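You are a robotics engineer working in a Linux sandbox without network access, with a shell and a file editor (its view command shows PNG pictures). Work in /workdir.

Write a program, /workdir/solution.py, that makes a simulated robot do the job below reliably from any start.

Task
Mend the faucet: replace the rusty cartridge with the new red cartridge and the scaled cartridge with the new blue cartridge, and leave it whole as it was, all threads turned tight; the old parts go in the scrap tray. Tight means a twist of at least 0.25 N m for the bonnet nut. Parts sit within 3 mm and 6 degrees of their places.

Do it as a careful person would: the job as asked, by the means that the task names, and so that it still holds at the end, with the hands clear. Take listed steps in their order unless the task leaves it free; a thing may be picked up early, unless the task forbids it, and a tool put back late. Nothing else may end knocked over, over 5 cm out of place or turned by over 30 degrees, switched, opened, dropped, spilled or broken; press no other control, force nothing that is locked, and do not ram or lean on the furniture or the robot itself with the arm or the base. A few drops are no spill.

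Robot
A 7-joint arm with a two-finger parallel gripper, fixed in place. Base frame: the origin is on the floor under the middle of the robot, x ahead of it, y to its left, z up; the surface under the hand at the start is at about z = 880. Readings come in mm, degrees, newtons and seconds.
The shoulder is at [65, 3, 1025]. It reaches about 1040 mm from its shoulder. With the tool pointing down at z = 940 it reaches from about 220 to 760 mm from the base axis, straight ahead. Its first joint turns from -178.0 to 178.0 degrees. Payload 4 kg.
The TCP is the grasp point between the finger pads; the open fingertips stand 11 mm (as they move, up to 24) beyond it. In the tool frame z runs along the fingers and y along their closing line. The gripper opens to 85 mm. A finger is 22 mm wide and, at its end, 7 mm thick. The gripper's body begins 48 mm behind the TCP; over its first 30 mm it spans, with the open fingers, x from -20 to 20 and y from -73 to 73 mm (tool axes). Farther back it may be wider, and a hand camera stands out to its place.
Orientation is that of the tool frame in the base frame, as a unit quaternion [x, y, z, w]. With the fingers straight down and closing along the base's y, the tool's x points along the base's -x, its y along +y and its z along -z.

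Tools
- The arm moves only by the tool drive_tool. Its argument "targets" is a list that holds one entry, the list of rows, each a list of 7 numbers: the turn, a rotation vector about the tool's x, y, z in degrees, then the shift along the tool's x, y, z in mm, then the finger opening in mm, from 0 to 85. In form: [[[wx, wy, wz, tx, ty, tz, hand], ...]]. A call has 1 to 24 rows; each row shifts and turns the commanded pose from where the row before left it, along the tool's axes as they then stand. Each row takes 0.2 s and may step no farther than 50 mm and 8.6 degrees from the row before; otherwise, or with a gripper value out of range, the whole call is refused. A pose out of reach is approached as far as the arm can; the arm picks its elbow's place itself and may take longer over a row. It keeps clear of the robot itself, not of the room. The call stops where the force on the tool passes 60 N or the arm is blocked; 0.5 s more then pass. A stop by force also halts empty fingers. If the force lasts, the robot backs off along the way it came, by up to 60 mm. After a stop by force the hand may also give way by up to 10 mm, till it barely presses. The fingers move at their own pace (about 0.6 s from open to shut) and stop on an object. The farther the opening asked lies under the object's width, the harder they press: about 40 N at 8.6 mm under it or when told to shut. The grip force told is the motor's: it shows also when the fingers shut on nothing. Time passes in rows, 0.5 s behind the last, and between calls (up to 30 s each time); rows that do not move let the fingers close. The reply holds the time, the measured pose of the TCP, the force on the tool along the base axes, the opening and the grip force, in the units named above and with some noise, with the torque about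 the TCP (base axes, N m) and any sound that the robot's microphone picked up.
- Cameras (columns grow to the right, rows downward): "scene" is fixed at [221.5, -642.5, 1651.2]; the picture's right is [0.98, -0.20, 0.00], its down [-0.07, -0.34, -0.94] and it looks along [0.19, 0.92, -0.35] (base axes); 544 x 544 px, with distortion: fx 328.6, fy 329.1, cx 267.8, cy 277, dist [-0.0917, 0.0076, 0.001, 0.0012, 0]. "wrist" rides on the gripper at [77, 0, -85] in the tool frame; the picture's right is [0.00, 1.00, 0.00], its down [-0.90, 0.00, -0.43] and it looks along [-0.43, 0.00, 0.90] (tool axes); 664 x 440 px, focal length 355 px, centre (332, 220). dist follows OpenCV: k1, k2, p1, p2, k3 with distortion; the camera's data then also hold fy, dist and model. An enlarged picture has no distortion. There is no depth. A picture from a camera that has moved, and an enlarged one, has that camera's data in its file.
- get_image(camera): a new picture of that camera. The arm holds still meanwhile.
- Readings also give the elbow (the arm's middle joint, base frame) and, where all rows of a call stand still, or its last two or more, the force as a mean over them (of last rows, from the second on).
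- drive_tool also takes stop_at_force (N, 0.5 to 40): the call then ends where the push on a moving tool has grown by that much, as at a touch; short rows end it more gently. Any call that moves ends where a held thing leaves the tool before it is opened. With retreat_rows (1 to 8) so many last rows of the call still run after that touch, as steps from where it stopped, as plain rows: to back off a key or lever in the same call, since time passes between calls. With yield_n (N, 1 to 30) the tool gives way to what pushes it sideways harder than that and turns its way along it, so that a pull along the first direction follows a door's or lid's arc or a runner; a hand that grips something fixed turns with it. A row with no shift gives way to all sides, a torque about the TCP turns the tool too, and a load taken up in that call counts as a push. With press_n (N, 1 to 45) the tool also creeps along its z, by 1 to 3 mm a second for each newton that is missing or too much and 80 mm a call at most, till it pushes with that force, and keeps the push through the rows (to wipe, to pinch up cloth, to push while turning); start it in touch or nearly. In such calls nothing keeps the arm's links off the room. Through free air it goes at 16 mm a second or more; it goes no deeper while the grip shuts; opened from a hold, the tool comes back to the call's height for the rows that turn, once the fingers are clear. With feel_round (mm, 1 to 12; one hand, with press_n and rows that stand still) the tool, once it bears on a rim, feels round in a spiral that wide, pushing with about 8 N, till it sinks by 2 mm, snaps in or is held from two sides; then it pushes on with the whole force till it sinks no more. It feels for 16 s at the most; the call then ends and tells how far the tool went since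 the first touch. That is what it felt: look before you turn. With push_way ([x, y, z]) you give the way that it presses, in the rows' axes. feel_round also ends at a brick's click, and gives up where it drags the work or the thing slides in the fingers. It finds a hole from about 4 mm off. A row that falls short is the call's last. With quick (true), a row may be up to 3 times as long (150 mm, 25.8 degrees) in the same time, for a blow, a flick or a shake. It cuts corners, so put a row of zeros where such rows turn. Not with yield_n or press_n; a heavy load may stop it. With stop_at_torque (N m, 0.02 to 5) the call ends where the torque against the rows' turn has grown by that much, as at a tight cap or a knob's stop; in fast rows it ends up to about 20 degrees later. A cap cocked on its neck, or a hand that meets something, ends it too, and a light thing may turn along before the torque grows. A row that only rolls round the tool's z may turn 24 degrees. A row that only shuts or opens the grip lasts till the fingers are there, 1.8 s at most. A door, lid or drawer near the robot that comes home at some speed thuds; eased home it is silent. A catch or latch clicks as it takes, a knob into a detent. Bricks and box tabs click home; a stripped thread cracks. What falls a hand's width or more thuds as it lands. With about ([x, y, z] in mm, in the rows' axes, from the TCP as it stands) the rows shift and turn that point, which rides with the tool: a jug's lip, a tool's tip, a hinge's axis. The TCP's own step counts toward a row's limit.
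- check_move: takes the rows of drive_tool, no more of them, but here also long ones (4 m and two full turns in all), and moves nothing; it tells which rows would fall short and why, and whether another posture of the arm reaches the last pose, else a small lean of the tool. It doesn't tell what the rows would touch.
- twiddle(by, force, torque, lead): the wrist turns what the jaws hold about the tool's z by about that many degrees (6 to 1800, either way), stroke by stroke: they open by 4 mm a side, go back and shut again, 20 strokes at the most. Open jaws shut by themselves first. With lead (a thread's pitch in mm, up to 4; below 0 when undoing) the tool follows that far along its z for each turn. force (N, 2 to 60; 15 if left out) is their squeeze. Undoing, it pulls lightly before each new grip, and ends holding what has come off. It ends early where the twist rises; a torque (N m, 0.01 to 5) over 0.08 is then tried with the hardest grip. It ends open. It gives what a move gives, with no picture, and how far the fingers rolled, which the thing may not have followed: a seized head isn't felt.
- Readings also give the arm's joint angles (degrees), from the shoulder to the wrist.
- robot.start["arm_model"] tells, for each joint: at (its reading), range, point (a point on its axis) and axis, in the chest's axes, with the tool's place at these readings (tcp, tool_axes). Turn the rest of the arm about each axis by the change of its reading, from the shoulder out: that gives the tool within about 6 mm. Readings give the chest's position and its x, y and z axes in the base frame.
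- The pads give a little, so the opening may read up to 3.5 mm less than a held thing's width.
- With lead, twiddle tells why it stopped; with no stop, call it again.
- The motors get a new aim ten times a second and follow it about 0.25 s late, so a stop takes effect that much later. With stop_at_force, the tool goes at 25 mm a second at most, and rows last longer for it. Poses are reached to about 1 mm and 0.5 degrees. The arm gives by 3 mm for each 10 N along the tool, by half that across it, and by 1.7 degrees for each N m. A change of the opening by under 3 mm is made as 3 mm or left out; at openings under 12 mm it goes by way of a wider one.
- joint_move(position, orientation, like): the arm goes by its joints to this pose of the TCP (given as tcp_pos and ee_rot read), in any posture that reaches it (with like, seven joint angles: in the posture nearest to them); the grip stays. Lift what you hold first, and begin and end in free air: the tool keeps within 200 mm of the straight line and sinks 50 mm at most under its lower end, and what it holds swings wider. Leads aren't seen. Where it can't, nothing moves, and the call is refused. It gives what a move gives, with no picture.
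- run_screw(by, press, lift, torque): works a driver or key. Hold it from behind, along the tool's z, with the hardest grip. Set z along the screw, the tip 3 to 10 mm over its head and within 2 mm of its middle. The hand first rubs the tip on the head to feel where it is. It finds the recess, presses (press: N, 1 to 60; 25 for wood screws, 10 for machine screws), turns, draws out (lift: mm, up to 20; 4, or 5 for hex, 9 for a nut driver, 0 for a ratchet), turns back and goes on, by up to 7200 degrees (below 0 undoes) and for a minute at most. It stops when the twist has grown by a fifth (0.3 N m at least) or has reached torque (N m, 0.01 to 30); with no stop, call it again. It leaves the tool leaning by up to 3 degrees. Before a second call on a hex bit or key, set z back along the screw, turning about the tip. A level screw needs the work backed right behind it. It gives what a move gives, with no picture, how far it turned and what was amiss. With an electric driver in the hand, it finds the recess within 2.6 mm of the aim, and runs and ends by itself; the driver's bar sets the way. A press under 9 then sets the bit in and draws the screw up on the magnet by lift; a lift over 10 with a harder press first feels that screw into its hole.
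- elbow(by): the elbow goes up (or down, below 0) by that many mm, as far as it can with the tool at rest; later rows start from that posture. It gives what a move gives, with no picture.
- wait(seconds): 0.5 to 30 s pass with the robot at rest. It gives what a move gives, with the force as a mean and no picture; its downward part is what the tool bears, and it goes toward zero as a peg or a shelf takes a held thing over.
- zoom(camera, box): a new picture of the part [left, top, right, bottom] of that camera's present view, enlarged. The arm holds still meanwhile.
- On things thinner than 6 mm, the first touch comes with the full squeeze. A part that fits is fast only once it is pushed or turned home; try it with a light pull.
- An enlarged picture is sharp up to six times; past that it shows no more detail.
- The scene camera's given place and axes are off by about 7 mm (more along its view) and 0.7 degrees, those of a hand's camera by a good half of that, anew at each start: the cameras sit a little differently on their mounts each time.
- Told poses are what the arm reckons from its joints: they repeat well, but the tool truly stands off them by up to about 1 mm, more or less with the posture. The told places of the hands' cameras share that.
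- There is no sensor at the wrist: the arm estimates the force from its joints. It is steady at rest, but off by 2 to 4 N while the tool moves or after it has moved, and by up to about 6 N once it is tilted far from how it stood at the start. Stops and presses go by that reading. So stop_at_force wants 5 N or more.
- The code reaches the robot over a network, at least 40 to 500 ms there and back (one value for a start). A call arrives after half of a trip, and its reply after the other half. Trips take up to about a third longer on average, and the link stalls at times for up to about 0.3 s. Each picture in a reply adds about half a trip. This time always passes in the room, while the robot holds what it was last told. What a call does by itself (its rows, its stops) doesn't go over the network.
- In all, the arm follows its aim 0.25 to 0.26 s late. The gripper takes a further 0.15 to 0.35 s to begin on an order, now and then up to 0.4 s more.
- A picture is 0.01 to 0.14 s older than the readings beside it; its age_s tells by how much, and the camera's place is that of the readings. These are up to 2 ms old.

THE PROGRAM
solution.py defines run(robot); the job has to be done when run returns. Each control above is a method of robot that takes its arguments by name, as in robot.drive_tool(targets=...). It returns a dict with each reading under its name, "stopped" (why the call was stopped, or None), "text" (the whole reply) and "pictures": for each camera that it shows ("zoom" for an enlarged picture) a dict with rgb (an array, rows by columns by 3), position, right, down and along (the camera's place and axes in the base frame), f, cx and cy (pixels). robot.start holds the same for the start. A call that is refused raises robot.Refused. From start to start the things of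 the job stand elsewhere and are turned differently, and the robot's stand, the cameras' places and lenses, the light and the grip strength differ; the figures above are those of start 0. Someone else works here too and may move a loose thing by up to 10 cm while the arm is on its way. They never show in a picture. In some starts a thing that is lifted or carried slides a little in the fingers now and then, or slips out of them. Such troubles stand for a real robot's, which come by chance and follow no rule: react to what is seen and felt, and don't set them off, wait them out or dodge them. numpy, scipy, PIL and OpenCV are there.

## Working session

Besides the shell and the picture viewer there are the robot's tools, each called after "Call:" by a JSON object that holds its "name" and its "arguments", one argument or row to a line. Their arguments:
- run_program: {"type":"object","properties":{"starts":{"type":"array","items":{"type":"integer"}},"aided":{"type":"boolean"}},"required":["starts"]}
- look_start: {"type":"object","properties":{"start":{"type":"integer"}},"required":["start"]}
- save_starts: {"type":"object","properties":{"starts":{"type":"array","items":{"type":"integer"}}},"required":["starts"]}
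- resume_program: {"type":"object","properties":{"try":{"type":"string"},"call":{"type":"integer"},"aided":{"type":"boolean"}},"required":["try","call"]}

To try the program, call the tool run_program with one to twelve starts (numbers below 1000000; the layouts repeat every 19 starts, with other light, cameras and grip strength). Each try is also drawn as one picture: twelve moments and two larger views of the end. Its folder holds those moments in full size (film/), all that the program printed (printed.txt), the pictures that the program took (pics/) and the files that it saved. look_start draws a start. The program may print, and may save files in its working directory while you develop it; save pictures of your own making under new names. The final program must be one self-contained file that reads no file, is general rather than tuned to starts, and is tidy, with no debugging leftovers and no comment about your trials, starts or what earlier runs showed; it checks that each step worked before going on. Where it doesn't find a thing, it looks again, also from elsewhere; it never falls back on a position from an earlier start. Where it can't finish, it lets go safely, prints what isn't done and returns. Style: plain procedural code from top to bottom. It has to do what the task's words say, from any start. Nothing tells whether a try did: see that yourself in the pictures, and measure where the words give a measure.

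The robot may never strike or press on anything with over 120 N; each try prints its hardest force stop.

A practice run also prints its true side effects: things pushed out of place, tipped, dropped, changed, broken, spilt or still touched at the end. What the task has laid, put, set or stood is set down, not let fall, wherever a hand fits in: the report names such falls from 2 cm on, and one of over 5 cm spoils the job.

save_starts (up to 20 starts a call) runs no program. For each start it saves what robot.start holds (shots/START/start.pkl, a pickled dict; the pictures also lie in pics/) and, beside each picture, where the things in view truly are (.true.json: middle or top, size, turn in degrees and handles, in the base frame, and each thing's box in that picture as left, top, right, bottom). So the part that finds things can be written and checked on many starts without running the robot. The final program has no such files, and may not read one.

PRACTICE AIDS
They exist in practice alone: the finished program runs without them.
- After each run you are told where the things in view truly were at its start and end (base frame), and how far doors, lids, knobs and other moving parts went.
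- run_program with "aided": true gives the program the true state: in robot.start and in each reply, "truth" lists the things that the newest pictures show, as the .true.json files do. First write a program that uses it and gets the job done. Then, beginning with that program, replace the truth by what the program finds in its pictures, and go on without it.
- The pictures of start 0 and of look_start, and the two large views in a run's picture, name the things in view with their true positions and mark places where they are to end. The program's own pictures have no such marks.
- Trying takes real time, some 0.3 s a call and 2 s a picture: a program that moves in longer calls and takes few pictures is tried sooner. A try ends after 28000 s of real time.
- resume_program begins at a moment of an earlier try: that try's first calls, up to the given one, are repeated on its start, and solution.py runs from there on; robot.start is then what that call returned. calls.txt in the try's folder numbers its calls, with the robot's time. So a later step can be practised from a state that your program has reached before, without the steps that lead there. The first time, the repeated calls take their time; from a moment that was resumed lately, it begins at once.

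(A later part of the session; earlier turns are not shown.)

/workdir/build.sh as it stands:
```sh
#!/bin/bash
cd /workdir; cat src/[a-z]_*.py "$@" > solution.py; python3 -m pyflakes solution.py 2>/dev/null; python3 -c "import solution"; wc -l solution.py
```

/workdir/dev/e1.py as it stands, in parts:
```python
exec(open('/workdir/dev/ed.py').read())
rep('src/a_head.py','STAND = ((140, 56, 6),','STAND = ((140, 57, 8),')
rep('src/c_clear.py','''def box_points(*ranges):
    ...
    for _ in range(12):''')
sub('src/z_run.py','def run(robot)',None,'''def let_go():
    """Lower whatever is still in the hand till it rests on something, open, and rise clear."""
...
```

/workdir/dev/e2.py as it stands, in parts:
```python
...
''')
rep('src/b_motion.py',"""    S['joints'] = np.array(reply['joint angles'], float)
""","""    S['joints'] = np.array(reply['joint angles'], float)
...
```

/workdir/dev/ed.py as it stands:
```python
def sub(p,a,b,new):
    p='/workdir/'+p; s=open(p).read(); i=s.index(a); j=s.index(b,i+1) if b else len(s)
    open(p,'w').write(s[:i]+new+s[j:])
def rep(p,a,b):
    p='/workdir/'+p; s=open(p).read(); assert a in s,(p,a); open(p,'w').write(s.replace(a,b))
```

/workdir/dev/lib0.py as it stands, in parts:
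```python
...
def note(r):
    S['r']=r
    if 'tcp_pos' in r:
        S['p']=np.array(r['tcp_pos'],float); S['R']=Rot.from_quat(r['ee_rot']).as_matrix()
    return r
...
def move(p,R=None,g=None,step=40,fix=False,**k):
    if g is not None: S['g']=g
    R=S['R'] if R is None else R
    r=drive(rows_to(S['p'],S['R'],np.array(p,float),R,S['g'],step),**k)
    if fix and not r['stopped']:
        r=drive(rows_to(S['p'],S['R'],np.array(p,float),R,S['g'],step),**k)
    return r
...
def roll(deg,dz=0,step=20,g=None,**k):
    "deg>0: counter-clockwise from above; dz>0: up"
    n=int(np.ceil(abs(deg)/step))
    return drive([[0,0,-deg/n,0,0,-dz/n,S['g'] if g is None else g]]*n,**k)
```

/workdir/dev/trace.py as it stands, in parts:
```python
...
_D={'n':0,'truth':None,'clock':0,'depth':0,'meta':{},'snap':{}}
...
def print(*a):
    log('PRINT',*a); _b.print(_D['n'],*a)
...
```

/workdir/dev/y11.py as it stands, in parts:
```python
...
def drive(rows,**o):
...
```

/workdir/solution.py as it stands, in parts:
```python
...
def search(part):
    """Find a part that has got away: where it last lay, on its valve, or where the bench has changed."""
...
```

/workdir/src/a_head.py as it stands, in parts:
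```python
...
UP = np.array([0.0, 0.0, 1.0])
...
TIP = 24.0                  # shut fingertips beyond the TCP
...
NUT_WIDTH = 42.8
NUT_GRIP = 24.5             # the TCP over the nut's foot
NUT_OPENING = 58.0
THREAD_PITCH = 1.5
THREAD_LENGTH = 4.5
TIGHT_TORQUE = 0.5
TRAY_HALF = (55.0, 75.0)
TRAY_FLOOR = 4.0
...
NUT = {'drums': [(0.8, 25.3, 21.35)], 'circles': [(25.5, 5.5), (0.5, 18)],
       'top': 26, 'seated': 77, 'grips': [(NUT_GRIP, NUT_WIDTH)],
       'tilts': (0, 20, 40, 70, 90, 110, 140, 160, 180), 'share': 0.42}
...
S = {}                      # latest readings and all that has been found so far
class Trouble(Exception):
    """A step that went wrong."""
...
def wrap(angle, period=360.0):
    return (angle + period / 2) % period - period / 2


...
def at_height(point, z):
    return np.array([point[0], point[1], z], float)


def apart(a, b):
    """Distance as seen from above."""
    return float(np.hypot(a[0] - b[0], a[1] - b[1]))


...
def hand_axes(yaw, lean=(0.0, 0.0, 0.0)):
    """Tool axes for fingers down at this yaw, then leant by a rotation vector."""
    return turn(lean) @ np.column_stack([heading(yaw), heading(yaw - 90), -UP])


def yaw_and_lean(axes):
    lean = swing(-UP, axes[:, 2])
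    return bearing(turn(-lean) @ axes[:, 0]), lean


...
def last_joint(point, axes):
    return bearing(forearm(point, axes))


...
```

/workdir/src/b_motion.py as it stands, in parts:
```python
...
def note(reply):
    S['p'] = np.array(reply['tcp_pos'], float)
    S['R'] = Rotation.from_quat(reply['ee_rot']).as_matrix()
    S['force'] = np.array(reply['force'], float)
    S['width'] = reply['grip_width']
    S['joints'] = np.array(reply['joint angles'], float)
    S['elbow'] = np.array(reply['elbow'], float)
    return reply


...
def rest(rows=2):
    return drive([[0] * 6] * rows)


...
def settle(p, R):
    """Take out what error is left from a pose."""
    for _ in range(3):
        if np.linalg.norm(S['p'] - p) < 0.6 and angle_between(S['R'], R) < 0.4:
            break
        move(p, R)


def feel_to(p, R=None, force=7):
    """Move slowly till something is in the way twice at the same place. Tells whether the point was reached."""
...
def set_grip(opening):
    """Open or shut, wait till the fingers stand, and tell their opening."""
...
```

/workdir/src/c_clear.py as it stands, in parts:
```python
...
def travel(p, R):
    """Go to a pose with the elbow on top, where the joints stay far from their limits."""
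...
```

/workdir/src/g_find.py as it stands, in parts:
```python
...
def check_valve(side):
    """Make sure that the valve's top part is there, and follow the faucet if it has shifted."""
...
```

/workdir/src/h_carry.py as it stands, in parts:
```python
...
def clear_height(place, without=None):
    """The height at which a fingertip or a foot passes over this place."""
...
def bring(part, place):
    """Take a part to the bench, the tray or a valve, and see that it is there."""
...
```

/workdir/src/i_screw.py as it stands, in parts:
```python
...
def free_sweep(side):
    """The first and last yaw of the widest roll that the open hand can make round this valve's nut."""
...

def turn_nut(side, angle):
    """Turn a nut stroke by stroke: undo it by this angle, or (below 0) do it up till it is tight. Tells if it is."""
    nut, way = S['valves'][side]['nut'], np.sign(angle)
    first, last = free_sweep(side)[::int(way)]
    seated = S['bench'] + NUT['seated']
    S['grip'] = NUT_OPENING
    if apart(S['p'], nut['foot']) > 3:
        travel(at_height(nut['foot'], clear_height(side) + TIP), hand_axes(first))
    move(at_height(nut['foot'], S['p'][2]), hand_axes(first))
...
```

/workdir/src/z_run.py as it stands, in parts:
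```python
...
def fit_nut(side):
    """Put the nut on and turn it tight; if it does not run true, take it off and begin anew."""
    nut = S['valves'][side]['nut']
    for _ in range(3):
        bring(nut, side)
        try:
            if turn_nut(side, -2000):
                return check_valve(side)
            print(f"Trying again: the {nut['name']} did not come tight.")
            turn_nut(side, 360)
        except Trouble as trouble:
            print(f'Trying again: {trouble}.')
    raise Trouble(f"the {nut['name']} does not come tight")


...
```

Call:
{"name": "resume_program", "arguments": {
  "try": "062_start1510",
  "call": 802,
  "aided": true
}}

```text
start 1510: the program ran to its end; ended at 1261 s after 59 calls; force stops 0; side effects: none; picture: runs/064_start1510/film.png
truly, at the start (base frame, mm): red cartridge middle [400.0, -252.0, 915.0], turned -135.0 degrees; blue cartridge middle [242.0, -482.0, 915.0], turned 17.0 degrees; bonnet nut middle [375.0, -532.0, 970.0], turned 90.0 degrees; hot lever handle middle [375.0, -553.0, 1009.0], turned 90.0 degrees; bonnet nut middle [375.0, -328.0, 970.0], turned 90.0 degrees; cold lever handle middle [375.0, -307.0, 1009.0], turned 90.0 degrees; scaled cartridge middle [375.0, -328.0, 979.0], turned 90.0 degrees; faucet scrap top [342.0, -663.0, 884.0], turned 95.0 degrees; copper pipe piece middle [100.0, -377.0, 887.0], turned 4.0 degrees; copper pipe piece middle [80.0, -308.0, 887.0], turned -7.0 degrees; tool battery middle [75.0, -545.0, 910.0], turned -107.0 degrees; faucet stand middle [390.0, -430.0, 985.0], turned 90.0 degrees; tool battery middle [50.0, -670.0, 910.0], turned -81.0 degrees
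truly, at the end (base frame, mm): blue cartridge middle [374.0, -328.0, 979.0], turned 90.0 degrees; bonnet nut middle [375.0, -532.0, 970.0], turned 99.0 degrees; hot lever handle middle [375.0, -553.0, 1009.0], turned 90.0 degrees; bonnet nut middle [374.0, -328.0, 970.0], turned 153.0 degrees; cold lever handle middle [261.0, -310.0, 894.0], turned 74.0 degrees; rusty cartridge middle [306.0, -652.0, 919.0], turned 20.0 degrees; scaled cartridge middle [375.0, -684.0, 919.0], turned 79.0 degrees; faucet scrap top [342.0, -663.0, 884.0], turned 95.0 degrees; faucet stand middle [390.0, -430.0, 985.0], turned 90.0 degrees; copper pipe piece middle [100.0, -377.0, 887.0], turned 4.0 degrees; copper pipe piece middle [80.0, -308.0, 887.0], turned -7.0 degrees; drain drawer middle [376.0, -554.0, 761.0], slid to 0.0 (shut 0.0, open 344.0); scrap tray middle [342.0, -663.0, 895.0], turned 95.0 degrees; tool battery middle [75.0, -545.0, 910.0], turned -107.0 degrees
truly, parts that move: drain drawer slides from 0 (shut) to 344 (open) mm: 0 at the start, 0 to 0 on the way, 0 at the end
before {'name': 'bonnet nut', 'centre': [374.0, -328.0, 970.0], 'size': [43.0, 43.0, 26.0], 'yaw': 126.0, 'tilt': 0, 'foot_top_z': [957.0, 983.0]}
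width 42.8
tightening -0.6:0.14 -1.6:0.11 -2.9:-0.13 -3.7:0.22 -5.0:0.01 -5.8:0.02 -6.9:-0.27 -7.6:-0.28 -8.4:0.37
after {'name': 'bonnet nut', 'centre': [374.0, -328.0, 970.0], 'size': [43.0, 43.0, 26.0], 'yaw': 126.0, 'tilt': 0, 'foot_top_z': [957.0, 983.0]}
undoing 0.7:0.05 1.7:0.06 2.9:0.21 4.0:0.61 4.9:0.51 6.1:0.22 7.2:0.40 8.1:0.51 9.2:0.45 10.2:0.42 11.4:0.55 12.3:0.60 13.3:0.63 14.4:0.42 15.3:0.50 16.3:0.54 17.1:0.54 18.2:0.54 19.5:0.57 20.5:0.52 21.2:0.44 22.2:0.42 23.1:0.46 24.0:0.48
after {'name': 'bonnet nut', 'centre': [374.0, -328.0, 970.0], 'size': [43.0, 43.0, 26.0], 'yaw': 153.0, 'tilt': 0, 'foot_top_z': [957.0, 983.0]}
```

```bash
cd /workdir; cmp solution.py old/solution_final_062.py; grep -l -i "crack" runs/*/log.txt runs/*/printed.txt 2>/dev/null | head; python3 - <<'EOF'
import glob,re,numpy as np
last=[];first=[]
for f in sorted(glob.glob('/workdir/runs/0[4-6]*/log.txt')):
    L=[l for l in open(f) if 'stop_at_torque' in l or 'turn_nut ->' in l]
    cur=[]
    for l in L:
        m=re.search(r'Tz (\S+) w (\S+)',l)
        if m: cur.append((float(m[1]),float(m[2])))
        elif cur:
            if 'True' in l and len(cur)>=2: last.append(cur[-1]); first.append(cur[-2])
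            cur=[]
for n,a in (('first stop',first),('last stop',last)):
    a=np.array(a); print(n,len(a),'Tz pct',np.percentile(a[:,0],[0,5,25,50,75,95,100]).round(2),'w',np.percentile(a[:,1],[0,25,50,75,100]))
EOF
grep -h "stop_at_torque" runs/0[0-2]*/printed.txt runs/0[0-2]*/log.txt 2>/dev/null | head -5 | cut -c1-400; grep -h -o "stopped in row [0-9]*: the torque grew[^|]*" runs/0*/printed.txt 2>/dev/null | sort -u | head -3 | cut -c1-400; head -50 dev/x3.py | cut -c1-200
```

```text
first stop 73 Tz pct [-0.65 -0.6  -0.41 -0.26 -0.11  0.04  0.18] w [41.4 41.6 41.6 42.4 42.9]
last stop 73 Tz pct [-0.71 -0.62 -0.42 -0.29 -0.13  0.05  0.16] w [41.4 41.6 42.  42.8 42.9]
 324   508    > drive_tool {'stop_at_torque': 0.5} stop: stopped in row 12: the torque grew by the amount asked; the commanded  [] [530.9 175.5 981.2] F [ 2.2  5.1 -0.6] Tz -0.65 w 41.5 
 333   519    > drive_tool {'stop_at_torque': 0.5} stop: stopped in row 3: the torque grew by the amount asked; the commanded p [] [530.7 175.2 981.3] F [2.  3.6 1.2] Tz -0.44 w 41.5 
 314   475    > drive_tool {'stop_at_torque': 0.5} stop: stopped in row 15: the torque grew by the amount asked; the commanded  [] [ 570.3 -181.1  981.3] F [ 2.8  0.6 -1.1] Tz -0.2 w 41.6 
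 322   486    > drive_tool {'stop_at_torque': 0.5} stop: stopped in row 8: the torque grew by the amount asked; the commanded p [] [ 570.5 -180.9  981.4] F [1.  0.3 1.3] Tz -0.17 w 41.6 
 700  1010    > drive_tool {'stop_at_torque': 0.5} stop: stopped in row 24: the torque grew by the amount asked; the commanded  [] [425.6 -39.2 981.5] F [0.5 0.9 2.7] Tz -0.12 w 41.6 
stopped in row 11: the torque grew by the amount asked; the commanded pose is now the measured one
stopped in row 2: the torque grew by the amount asked; the commanded pose is now the measured one
stopped in row 3: the torque grew by the amount asked; the commanded pose is now the measured one
def _run(robot):
    S.update(robot=robot, mount=np.zeros(6), bench=880.0, grip=85, held=None, tray=None)
    note(robot.start)
    S['first_view'] = view_of(robot.start['pictures']['wrist'])
    measure_faucet()
    find_tray()
    for valve in S['valves'].values():
        find_cartridge(valve['new'], on_faucet(-180, -40))
    for side in ('hot','cold'):
        V=S['valves'][side]
        bring(V['handle'],'bench')
        if side=='hot':
            h=V['handle']; m=middle_of(h)
            for yaw,lean in ((-90,35),(180-25,35),(-20,30)):
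                R=hand_axes(yaw)@turn([0,-lean,0]); back=R@[np.sin(np.radians(40)),0,-np.cos(np.radians(40))]
                p=m+260*back-R@np.array([77,0,-85.])
                log('side',yaw,p,reachable(p,R),room(obstacles(),hand_points(85),[(p,R)]),(p+hand_points(85)@R.T)[:,2].min())
        check_valve(side)
        c=V['nut']['foot']+NUT['grip']*UP; a,b=free_sweep(side)
        S['grip']=58
        travel(c+70*UP,hand_axes(a))
        for yaw in np.linspace(a,b,6):
            move(c+(S['p'][2]-c[2])*UP,hand_axes(yaw)); move(c,hand_axes(yaw)); settle(c,hand_axes(yaw)); rest(3); p0=S['p']; f0=S['force']
            set_grip(0); rest(3)
            log('GRIP yaw %.0f'%yaw,'before',(p0-c)@S['R'],'after',(S['p']-c)@S['R'],'dF',(S['force']-f0)@S['R'],'w',S['width'])
            look_closely(middle_of(V['nut']),36)
            set_grip(58)
        move(c+70*UP)cmp: EOF on ‘old/solution_final_062.py’ after byte 91808, line 1941
```

```bash
cd /workdir; cat > dev/y12.py <<'EOF'


def run(robot):
    S.update(robot=robot, grip=58, held=None); note(robot.start)
    def nut():
        T=robot.get_image(camera='wrist')['truth']
        return min([t for t in T if t['name']=='bonnet nut'],key=lambda t:apart(t['centre'],S['p']))
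    def tz(n=5): return np.mean([note(robot.wait(seconds=0.5))['wrist_torque'][2] for _ in range(n)])
    def yaw(): return yaw_and_lean(S['R'])[0]
    t=nut(); T=robot.get_image(camera='wrist')['truth']; c=np.array(t['centre'],float)
    line=[x for x in T if x['name']=='faucet stand'][0]['yaw']
    side=min((line+s for s in (90,-90)),key=lambda y:abs(last_joint(c,hand_axes(y))))
    R=hand_axes(side+wrap(t['yaw']+15-side,30))
    move(at_height(c,1060),R); print('before',t['yaw'],'hand',yaw())
    print('noise wait',[robot.wait(seconds=0.5)['wrist_torque'][2] for _ in range(8)],'long',[robot.wait(seconds=3)['wrist_torque'][2] for _ in range(5)],'rows',[rest(6)['wrist_torque'][2] for _ in range(6)])
    out=[]
    for d in (1,1,1,-1,-1,-1,1,1):
        drive([[0,0,d,0,0,0]]); out.append('%+d:%.2f'%(d,tz()))
    print('free air',' '.join(out))
    def undo(total=10):
        out=['open %.2f'%tz()]; y0=yaw(); w=set_grip(0); out.append('w %.1f %.1f:%.2f'%(w,wrap(yaw()-y0),tz()))
        for k in range(total):
            drive([[0,0,-1.0,0,0,0]]); q=tz(); out.append('%.1f:%.2f'%(wrap(yaw()-y0),q))
        set_grip(58); print('  undoing',' '.join(out))
    p=at_height(c,981.3); feel_to(p); settle(p,R); undo()
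    for phase in (0,8,15,22):
        settle(p,hand_axes(side+phase+15)); set_grip(0); roll(20,14,THREAD_PITCH); set_grip(58)
        for stroke in range(2):
            settle(p,hand_axes(side+phase+35)); y0=yaw(); w=set_grip(0); g=tz(3); drive([[0,0,0,0,0,1.0]])
            a,stopped=roll(-80,3.4,THREAD_PITCH,stop_at_torque=0.5); y1=yaw(); q=tz(4)
            print('phase',phase,'w',w,'gripped %.2f'%g,'stroke %.1f'%a,stopped,'after %.2f'%q,'drift %.1f'%wrap(yaw()-y1)); set_grip(58)
        move(at_height(c,1060)); t=nut(); print('  nut',t['yaw'])
        R=hand_axes(side+wrap(t['yaw']+15-side,30)); move(at_height(c,1060),R); feel_to(p); settle(p,R); undo()
    move(at_height(c,1060))
EOF
./build.sh dev/y12.py
```

```text
1975 solution.py
```

Call:
{"name": "resume_program", "arguments": {
  "try": "062_start1504",
  "call": 890,
  "aided": true
}}

```text
start 1504: the program ran to its end; ended at 1976 s after 612 calls; force stops 0; side effects: none; picture: runs/065_start1504/film.png
truly, at the start (base frame, mm): red cartridge middle [261.0, 75.0, 915.0], turned -14.0 degrees; blue cartridge middle [241.0, 140.0, 915.0], turned -11.0 degrees; bonnet nut middle [582.0, 25.0, 970.0], turned -180.0 degrees; hot lever handle middle [603.0, 25.0, 1009.0], turned -180.0 degrees; bonnet nut middle [378.0, 25.0, 970.0], turned -180.0 degrees; cold lever handle middle [357.0, 25.0, 1009.0], turned -180.0 degrees; rusty cartridge middle [582.0, 25.0, 979.0], turned -180.0 degrees; faucet scrap top [718.0, -30.0, 884.0], turned 155.0 degrees; faucet stand middle [480.0, 40.0, 985.0], turned -180.0 degrees; copper pipe piece middle [427.0, -250.0, 887.0], turned 94.0 degrees; copper pipe piece middle [358.0, -270.0, 887.0], turned 83.0 degrees; tool battery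 middle [595.0, -275.0, 910.0], turned -17.0 degrees; scrap tray middle [718.0, -30.0, 895.0], turned 155.0 degrees
truly, at the end (base frame, mm): blue cartridge middle [378.0, 25.0, 979.0], turned 0.0 degrees; bonnet nut middle [581.0, 25.0, 970.0], turned -167.0 degrees; hot lever handle middle [603.0, 25.0, 1009.0], turned -180.0 degrees; bonnet nut middle [378.0, 25.0, 970.0], turned -11.0 degrees; cold lever handle middle [359.0, -89.0, 894.0], turned 163.0 degrees; rusty cartridge middle [689.0, -57.0, 919.0], turned -180.0 degrees; scaled cartridge middle [718.0, 9.0, 919.0], turned -179.0 degrees; faucet scrap top [718.0, -30.0, 884.0], turned 155.0 degrees; faucet stand middle [480.0, 41.0, 985.0], turned 180.0 degrees; copper pipe piece middle [427.0, -250.0, 887.0], turned 94.0 degrees; copper pipe piece middle [358.0, -270.0, 887.0], turned 83.0 degrees; scrap tray middle [718.0, -30.0, 895.0], turned 155.0 degrees; tool battery middle [595.0, -275.0, 910.0], turned -17.0 degrees
before -11.0 hand 93.9722131799707
noise wait [0.08, 0.08, 0.09, 0.09, 0.09, 0.09, 0.09, 0.09] long [0.09, 0.09, 0.09, 0.08, 0.09] rows [0.09, 0.09, 0.09, 0.08, 0.08, 0.08]
free air +1:-0.28 +1:-0.05 +1:0.10 -1:-0.02 -1:-0.04 -1:-0.22 +1:0.02 +1:-0.03
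  undoing open -0.01 w 41.6 0.0:0.02 1.0:-0.15 1.9:-0.08 2.8:-0.12 3.9:-0.15 5.0:-0.19 6.0:-0.04 7.1:-0.01 8.0:-0.01 9.1:-0.04 10.0:0.00
phase 0 w 41.6 gripped -0.02 stroke 31.2 True after -0.26 drift 0.2
phase 0 w 41.6 gripped -0.24 stroke 3.4 True after -0.28 drift 0.7
  nut -14.0
  undoing open -0.05 w 41.6 -0.1:0.08 0.6:-0.12 1.5:-0.18 2.6:-0.19 3.3:-0.28 4.7:-0.17 5.7:-0.15 6.7:-0.11 7.6:-0.09 8.7:-0.07 9.6:-0.02
phase 8 w 42.9 gripped -0.12 stroke 26.1 True after -0.29 drift 0.4
phase 8 w 42.5 gripped -0.18 stroke 8.8 True after -0.26 drift 0.5
  nut -11.0
  undoing open -0.20 w 41.6 -0.1:-0.11 0.6:-0.29 1.7:-0.21 2.5:-0.16 3.6:-0.11 4.5:-0.04 5.6:-0.04 6.6:0.00 7.6:0.01 8.8:-0.10 9.8:-0.04
phase 15 w 42.9 gripped -0.09 stroke 30.1 True after -0.11 drift 0.4
phase 15 w 42.9 gripped 0.03 stroke 2.2 True after -0.09 drift 0.6
  nut -11.0
  undoing open -0.18 w 41.6 0.0:-0.03 0.8:-0.24 1.6:-0.15 2.8:-0.13 3.7:-0.10 4.8:-0.10 5.8:-0.07 6.9:-0.04 7.9:-0.02 8.8:-0.07 9.8:-0.05
phase 22 w 42.5 gripped -0.10 stroke 31.2 True after 0.17 drift 0.8
phase 22 w 42.0 gripped 0.41 stroke 5.7 True after 0.32 drift 0.5
  nut -20.0
  undoing open -0.16 w 41.6 0.0:-0.17 0.7:-0.27 1.5:-0.25 2.7:-0.41 3.3:-0.27 4.5:-0.43 5.4:-0.41 6.6:-0.37 7.4:-0.39 8.4:-0.29 9.7:-0.22
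```

```bash
cd /workdir; cat > dev/y13.py <<'EOF'


def run(robot):
    S.update(robot=robot, grip=58, held=None); note(robot.start)
    def nut():
        T=robot.get_image(camera='wrist')['truth']
        return min([t for t in T if t['name']=='bonnet nut'],key=lambda t:apart(t['centre'],S['p']))
    def yaw(): return yaw_and_lean(S['R'])[0]
    t=nut(); T=robot.get_image(camera='wrist')['truth']; c=np.array(t['centre'],float)
    line=[x for x in T if x['name']=='faucet stand'][0]['yaw']
    side=min((line+s for s in (90,-90)),key=lambda y:abs(last_joint(c,hand_axes(y))))
    R=hand_axes(side+wrap(t['yaw']+15-side,30)); p=at_height(c,981.3)
    move(at_height(c,1060),R); print('before',t['yaw']); feel_to(p); settle(p,R); set_grip(0); y0=yaw()-t['yaw']
    def steps(d,n,limit=9):
        out=[]
        for k in range(n):
            r=drive([[0,0,d,0,0,0]]+[[0]*6]*2); q=r['wrist_torque'][2]; out.append('%.0f:%.2f'%(wrap(yaw()-y0),q))
            if 'heard' in r['text'] or r['stopped']: out.append(str(r['stopped'])+r['text'].partition('heard')[2][:60]); break
            if abs(q)>limit: break
        print('step',d,' '.join(out),'| nut',nut()['yaw'],'w',S['width'],'grip',r['grasp_force'])
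    steps(-2,12); steps(2,30,0.75); steps(-2,30); steps(2,55,1.2); steps(-2,12); steps(2,45)
    print(rest(2)['text'])
    set_grip(58); move(at_height(c,1060)); print(nut())
EOF
./build.sh dev/y13.py
```

```text
1964 solution.py
```

Call:
{"name": "resume_program", "arguments": {
  "try": "062_start1504",
  "call": 890,
  "aided": true
}}

```text
start 1504: the program ran to its end; ended at 1521 s after 191 calls; force stops 0; side effects: none; picture: runs/066_start1504/film.png
truly, at the start (base frame, mm): red cartridge middle [261.0, 75.0, 915.0], turned -14.0 degrees; blue cartridge middle [241.0, 140.0, 915.0], turned -11.0 degrees; bonnet nut middle [582.0, 25.0, 970.0], turned -180.0 degrees; hot lever handle middle [603.0, 25.0, 1009.0], turned -180.0 degrees; bonnet nut middle [378.0, 25.0, 970.0], turned -180.0 degrees; cold lever handle middle [357.0, 25.0, 1009.0], turned -180.0 degrees; rusty cartridge middle [582.0, 25.0, 979.0], turned -180.0 degrees; faucet scrap top [718.0, -30.0, 884.0], turned 155.0 degrees; faucet stand middle [480.0, 40.0, 985.0], turned -180.0 degrees; copper pipe piece middle [427.0, -250.0, 887.0], turned 94.0 degrees; copper pipe piece middle [358.0, -270.0, 887.0], turned 83.0 degrees; tool battery middle [595.0, -275.0, 910.0], turned -17.0 degrees; scrap tray middle [718.0, -30.0, 895.0], turned 155.0 degrees
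truly, at the end (base frame, mm): blue cartridge middle [378.0, 25.0, 979.0], turned -2.0 degrees; bonnet nut middle [581.0, 25.0, 970.0], turned -168.0 degrees; hot lever handle middle [603.0, 25.0, 1009.0], turned -180.0 degrees; bonnet nut middle [378.0, 25.0, 970.0], turned -32.0 degrees; cold lever handle middle [359.0, -89.0, 894.0], turned 163.0 degrees; rusty cartridge middle [689.0, -57.0, 919.0], turned -180.0 degrees; scaled cartridge middle [718.0, 9.0, 919.0], turned -179.0 degrees; faucet scrap top [718.0, -30.0, 884.0], turned 155.0 degrees; faucet stand middle [480.0, 40.0, 985.0], turned 180.0 degrees; copper pipe piece middle [427.0, -250.0, 887.0], turned 94.0 degrees; copper pipe piece middle [358.0, -270.0, 887.0], turned 83.0 degrees; scrap tray middle [718.0, -30.0, 895.0], turned 155.0 degrees; tool battery middle [595.0, -275.0, 910.0], turned -17.0 degrees
before -11.0
step -2 -10:-0.21 -7:-0.09 -5:-0.14 -3:-0.09 -1:-0.15 1:-0.09 3:-0.26 5:0.07 7:-0.03 9:-0.13 11:0.06 13:-0.08 | nut 13.0 w 41.6 grip 56.6
step 2 11:0.05 9:-0.14 7:-0.07 5:-0.06 3:-0.18 1:-0.05 -1:-0.17 -3:-0.08 -5:0.13 -7:0.03 -8:0.22 -11:0.43 -12:0.50 -14:0.53 -16:0.58 -18:0.58 -19:0.40 -21:0.61 -23:0.78 | nut -21.0 w 42.0 grip 56.7
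step -2 -23:0.21 -22:-0.53 -20:-0.82 -18:-0.76 -16:-0.64 -14:-0.86 -12:-0.52 -10:-0.49 -7:-0.19 -5:-0.12 -3:-0.13 -1:0.04 1:-0.14 3:-0.08 5:-0.11 7:-0.18 9:-0.09 11:-0.03 13:0.02 15:-0.15 17:-0.11 19:-0.14 21:0.13 23:-0.09 25:-0.09 27:-0.28 29:-0.05 31:-0.14 33:-0.19 35:-0.04 | nut 34.0 w 41.6 grip 55.8
step 2 33:-0.05 31:-0.15 29:-0.07 27:-0.21 25:-0.08 23:-0.01 21:-0.20 19:-0.10 17:-0.07 15:-0.10 13:0.12 11:-0.01 9:-0.06 7:-0.08 5:-0.04 3:-0.13 1:0.04 -1:0.01 -3:-0.05 -5:0.03 -7:0.23 -8:0.24 -11:0.27 -12:0.37 -14:0.31 -16:0.63 -18:0.84 -19:0.76 -21:0.67 -23:0.74 -25:1.00 -27:0.70 -29:0.77 -31:0.79 -34:0.80 -36:0.53 -38:0.26 -40:0.38 -42:0.38 -44:0.29 -47:0.24 -49:0.15 -51:0.04 -52:0.35 -54:0.22 -55:0.85 -57:1.10 -59:1.06 -61:0.87 -63:0.79 -66:0.65 -68:0.43 -70:0.77 -72:0.56 -74:0.29 | nut -28.0 w 42.9 grip 56.8
step -2 -74:-0.78 -72:-0.34 -70:-0.62 -68:-0.30 -65:-0.14 -63:-0.11 -61:0.27 -59:0.23 -58:-0.40 -56:-0.52 -55:-0.81 -53:-1.19 | nut -25.0 w 41.6 grip 56.4
step 2 -53:-0.02 -54:0.50 -55:0.99 -57:1.20 -59:1.05 -61:0.89 -64:0.76 -66:0.55 -68:0.63 -70:0.63 -72:0.46 -75:0.10 -76:0.36 -79:0.13 -81:0.19 -83:-0.17 -85:0.19 -86:0.42 -88:0.78 -89:0.94 -91:1.27 -93:0.90 -95:0.61 -98:0.77 -100:0.81 -102:0.57 -104:0.46 -106:0.47 -109:-0.15 -110:0.21 -113:0.15 -115:0.08 -117:-0.07 -119:0.47 -120:0.92 -122:0.60 -123:0.54 -125:0.76 -127:0.70 -130:0.10 -132:0.75 -134:0.58 -136:0.38 -138:0.25 -141:0.31 | nut -32.0 w 42.9 grip 57.1
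clock: 1517.2
tcp_pos: [378.7, 25.3, 981.9]
ee_rot: [0.95, -0.312, -0.001, 0.0]
force: [-0.9, -1.7, 0.2]
mean force: [-0.7, -1.67, 0.17]
wrist_torque: [-0.03, -0.01, -0.36]
grip_width: 42.9
grasp_force: 56.6
joint angles: [-47.2, 13.7, -61.2, 111.4, 13.5, 62.6, -56.0]
elbow: [118.0, -75.0, 1435.2]
joints allow a turn about the tool's z of: [130.0, -300.0]
chest position: [0.2, 0.1, 1024.9]
chest axes: [[1.0, 0.0, 0.0], [0.0, 1.0, 0.0], [0.0, 0.0, 1.0]]
{'name': 'bonnet nut', 'centre': [378.0, 25.0, 970.0], 'size': [43.0, 43.0, 26.0], 'yaw': -32.0, 'tilt': 0, 'foot_top_z': [957.0, 983.0]}
```

```bash
cd /workdir; cat > /tmp/e.py <<'EOF'
exec(open('/workdir/dev/ed.py').read())
rep('src/a_head.py',"TIGHT_TORQUE = 0.5\n","SNUG_TORQUE = 0.5           # N m: ends a stroke at the seat\nTIGHT_TORQUE = (0.45, 0.7)  # N m: the least that will do, and the aim; the arm's reading of it is coarse\n")
rep('src/b_motion.py',"    S['width'] = reply['grip_width']\n","    S['twist'] = reply['wrist_torque'][2]\n    S['width'] = reply['grip_width']\n")
sub('src/i_screw.py',"def turn_nut",None,'''def pull_tight(sweep, idle):
    """Roll the gripped nut on by small steps till the mean of three readings, less the idle one, shows it tight.
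    The aim sinks under load, as weak fingers slip short of it. Tells how far the hand rolled, and the twist if tight."""
    least, aim = TIGHT_TORQUE
    twists = [0.0, 0.0]
    for rolled in range(2, int(min(sweep, 90)), 2):
        drive([[0, 0, 2, 0, 0, 0], [0] * 6, [0] * 6])
        twists.append(S['twist'] - idle)
        twist = np.mean(twists[-3:])
        if min(twist, twists[-1]) > aim:
            return rolled, twist
        aim = max(aim - 0.02 * (twist > least - 0.1), least)
    return rolled, 0.0


def turn_nut(side, angle):
    """Turn a nut stroke by stroke: undo it by this angle, or (below 0) do it up. Tells its twist if it came tight."""
    nut, way = S['valves'][side]['nut'], np.sign(angle)
    first, last = free_sweep(side)[::int(way)]
    seated = S['bench'] + NUT['seated']
    S['grip'] = NUT_OPENING
    if apart(S['p'], nut['foot']) > 3:
        travel(at_height(nut['foot'], clear_height(side) + TIP), hand_axes(first))
    move(at_height(nut['foot'], S['p'][2]), hand_axes(first))
    if not feel_to(nut['foot'] + NUT_GRIP * UP):
        move(at_height(S['p'], clear_height(side) + TIP))
        raise Trouble(f"the fingers met something on their way round the {nut['name']}")
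    turned, snug, twist, idle = 0.0, False, 0.0, []
    while turned < abs(angle) - 5 and not twist:
        settle(nut['foot'] + NUT_GRIP * UP, hand_axes(first))
        idle.append(S['twist'])
        if abs(set_grip(0) - NUT_WIDTH) > 4:
            break
        if way > 0:
            stroke, _ = roll(min(last - first, angle - turned), 14, THREAD_PITCH)
        elif snug:
            (stroke, twist), snug = pull_tight(first - last, np.mean(idle)), False
        else:
            drive([[0, 0, 0, 0, 0, 1.0]])
            stroke, snug = roll(last - first, 10 if turned + first - last < 750 else 3.4, THREAD_PITCH,
                                stop_at_torque=SNUG_TORQUE * (1 if turned < 1400 else 0.7))
        turned += stroke
        height = nut['foot'][2] + way * stroke / 360 * THREAD_PITCH
        nut['foot'] = at_height(nut['foot'], seated if twist else np.clip(height, seated, seated + THREAD_LENGTH))
        set_grip(NUT_OPENING)
        if turned < abs(angle) - 5 and not twist:
            roll(-way * max(stroke, 1), 22)
    move(at_height(S['p'], clear_height(side) + TIP))
    return twist * (turned > 600)


''')
rep('src/z_run.py',"""            if turn_nut(side, -2000):
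                return check_valve(side)
""","""            twist = turn_nut(side, -2000)
            if twist:
                check_valve(side)
                print(f"The {nut['name']} is tight, at about {twist:.2f} N m.")
                return
""")
EOF
python3 /tmp/e.py; cat > dev/y14.py <<'EOF'


# ---- tightness probe: after tightening, undo by steps and read the torque, then tighten again
def _nut(side):
    T=S['robot'].get_image(camera='wrist')['truth']
    return min([t for t in T if t['name']=='bonnet nut'],key=lambda t:apart(t['centre'],S['valves'][side]['seat']['foot']))
_drive=drive; _seen=[]
def drive(rows,**k):
    r=_drive(rows,**k)
    if len(rows)==3 and abs(rows[0][2])==2 and not any(rows[1]): _seen.append(S['twist'])
    _D['gf']=r['grasp_force']
    return r
_pt=pull_tight
def pull_tight(sweep,idle):
    del _seen[:]; w=S['width']; r=_pt(sweep,idle)
    print('pull idle %.2f grip %.0f w %.1f->%.1f'%(idle,_D['gf'],w,S['width']),' '.join('%.2f'%(x-idle) for x in _seen),'=> %.2f'%r[1]); return r
def probe(side):
    nut=S['valves'][side]['nut']; t=_nut(side); first,last=free_sweep(side); y=first+15; y+=wrap(t['yaw']+15-y,30); p=nut['foot']+NUT_GRIP*UP
    move(at_height(p,S['p'][2]),hand_axes(y)); feel_to(p); settle(p,hand_axes(y)); w=set_grip(0); del _seen[:]
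    for k in range(24): drive([[0,0,-2,0,0,0],[0]*6,[0]*6])
    idle=np.mean(_seen[-10:]); print('PROBE nut',t['yaw'],'w',w,'idle %.2f undo'%idle,' '.join('%.2f'%(idle-x) for x in _seen[:16]))
    set_grip(NUT_OPENING); move(at_height(S['p'],clear_height(side)+TIP))
def mend(side):
    valve=S['valves'][side]
    bring(valve['handle'],'bench'); check_valve(side)
    move(at_height(S['p'],clear_height(side)+TIP+20)); S['grip']=NUT_OPENING
    travel(at_height(valve['nut']['foot'],clear_height(side)+TIP),hand_axes(sum(free_sweep(side))/2)); probe(side)
    for back in (700,60,75):
        turn_nut(side,back); turn_nut(side,-2000); probe(side)
    if side=='cold': raise Trouble('probe done')
EOF
./build.sh dev/trace.py dev/y14.py
```

```text
2093 solution.py
```

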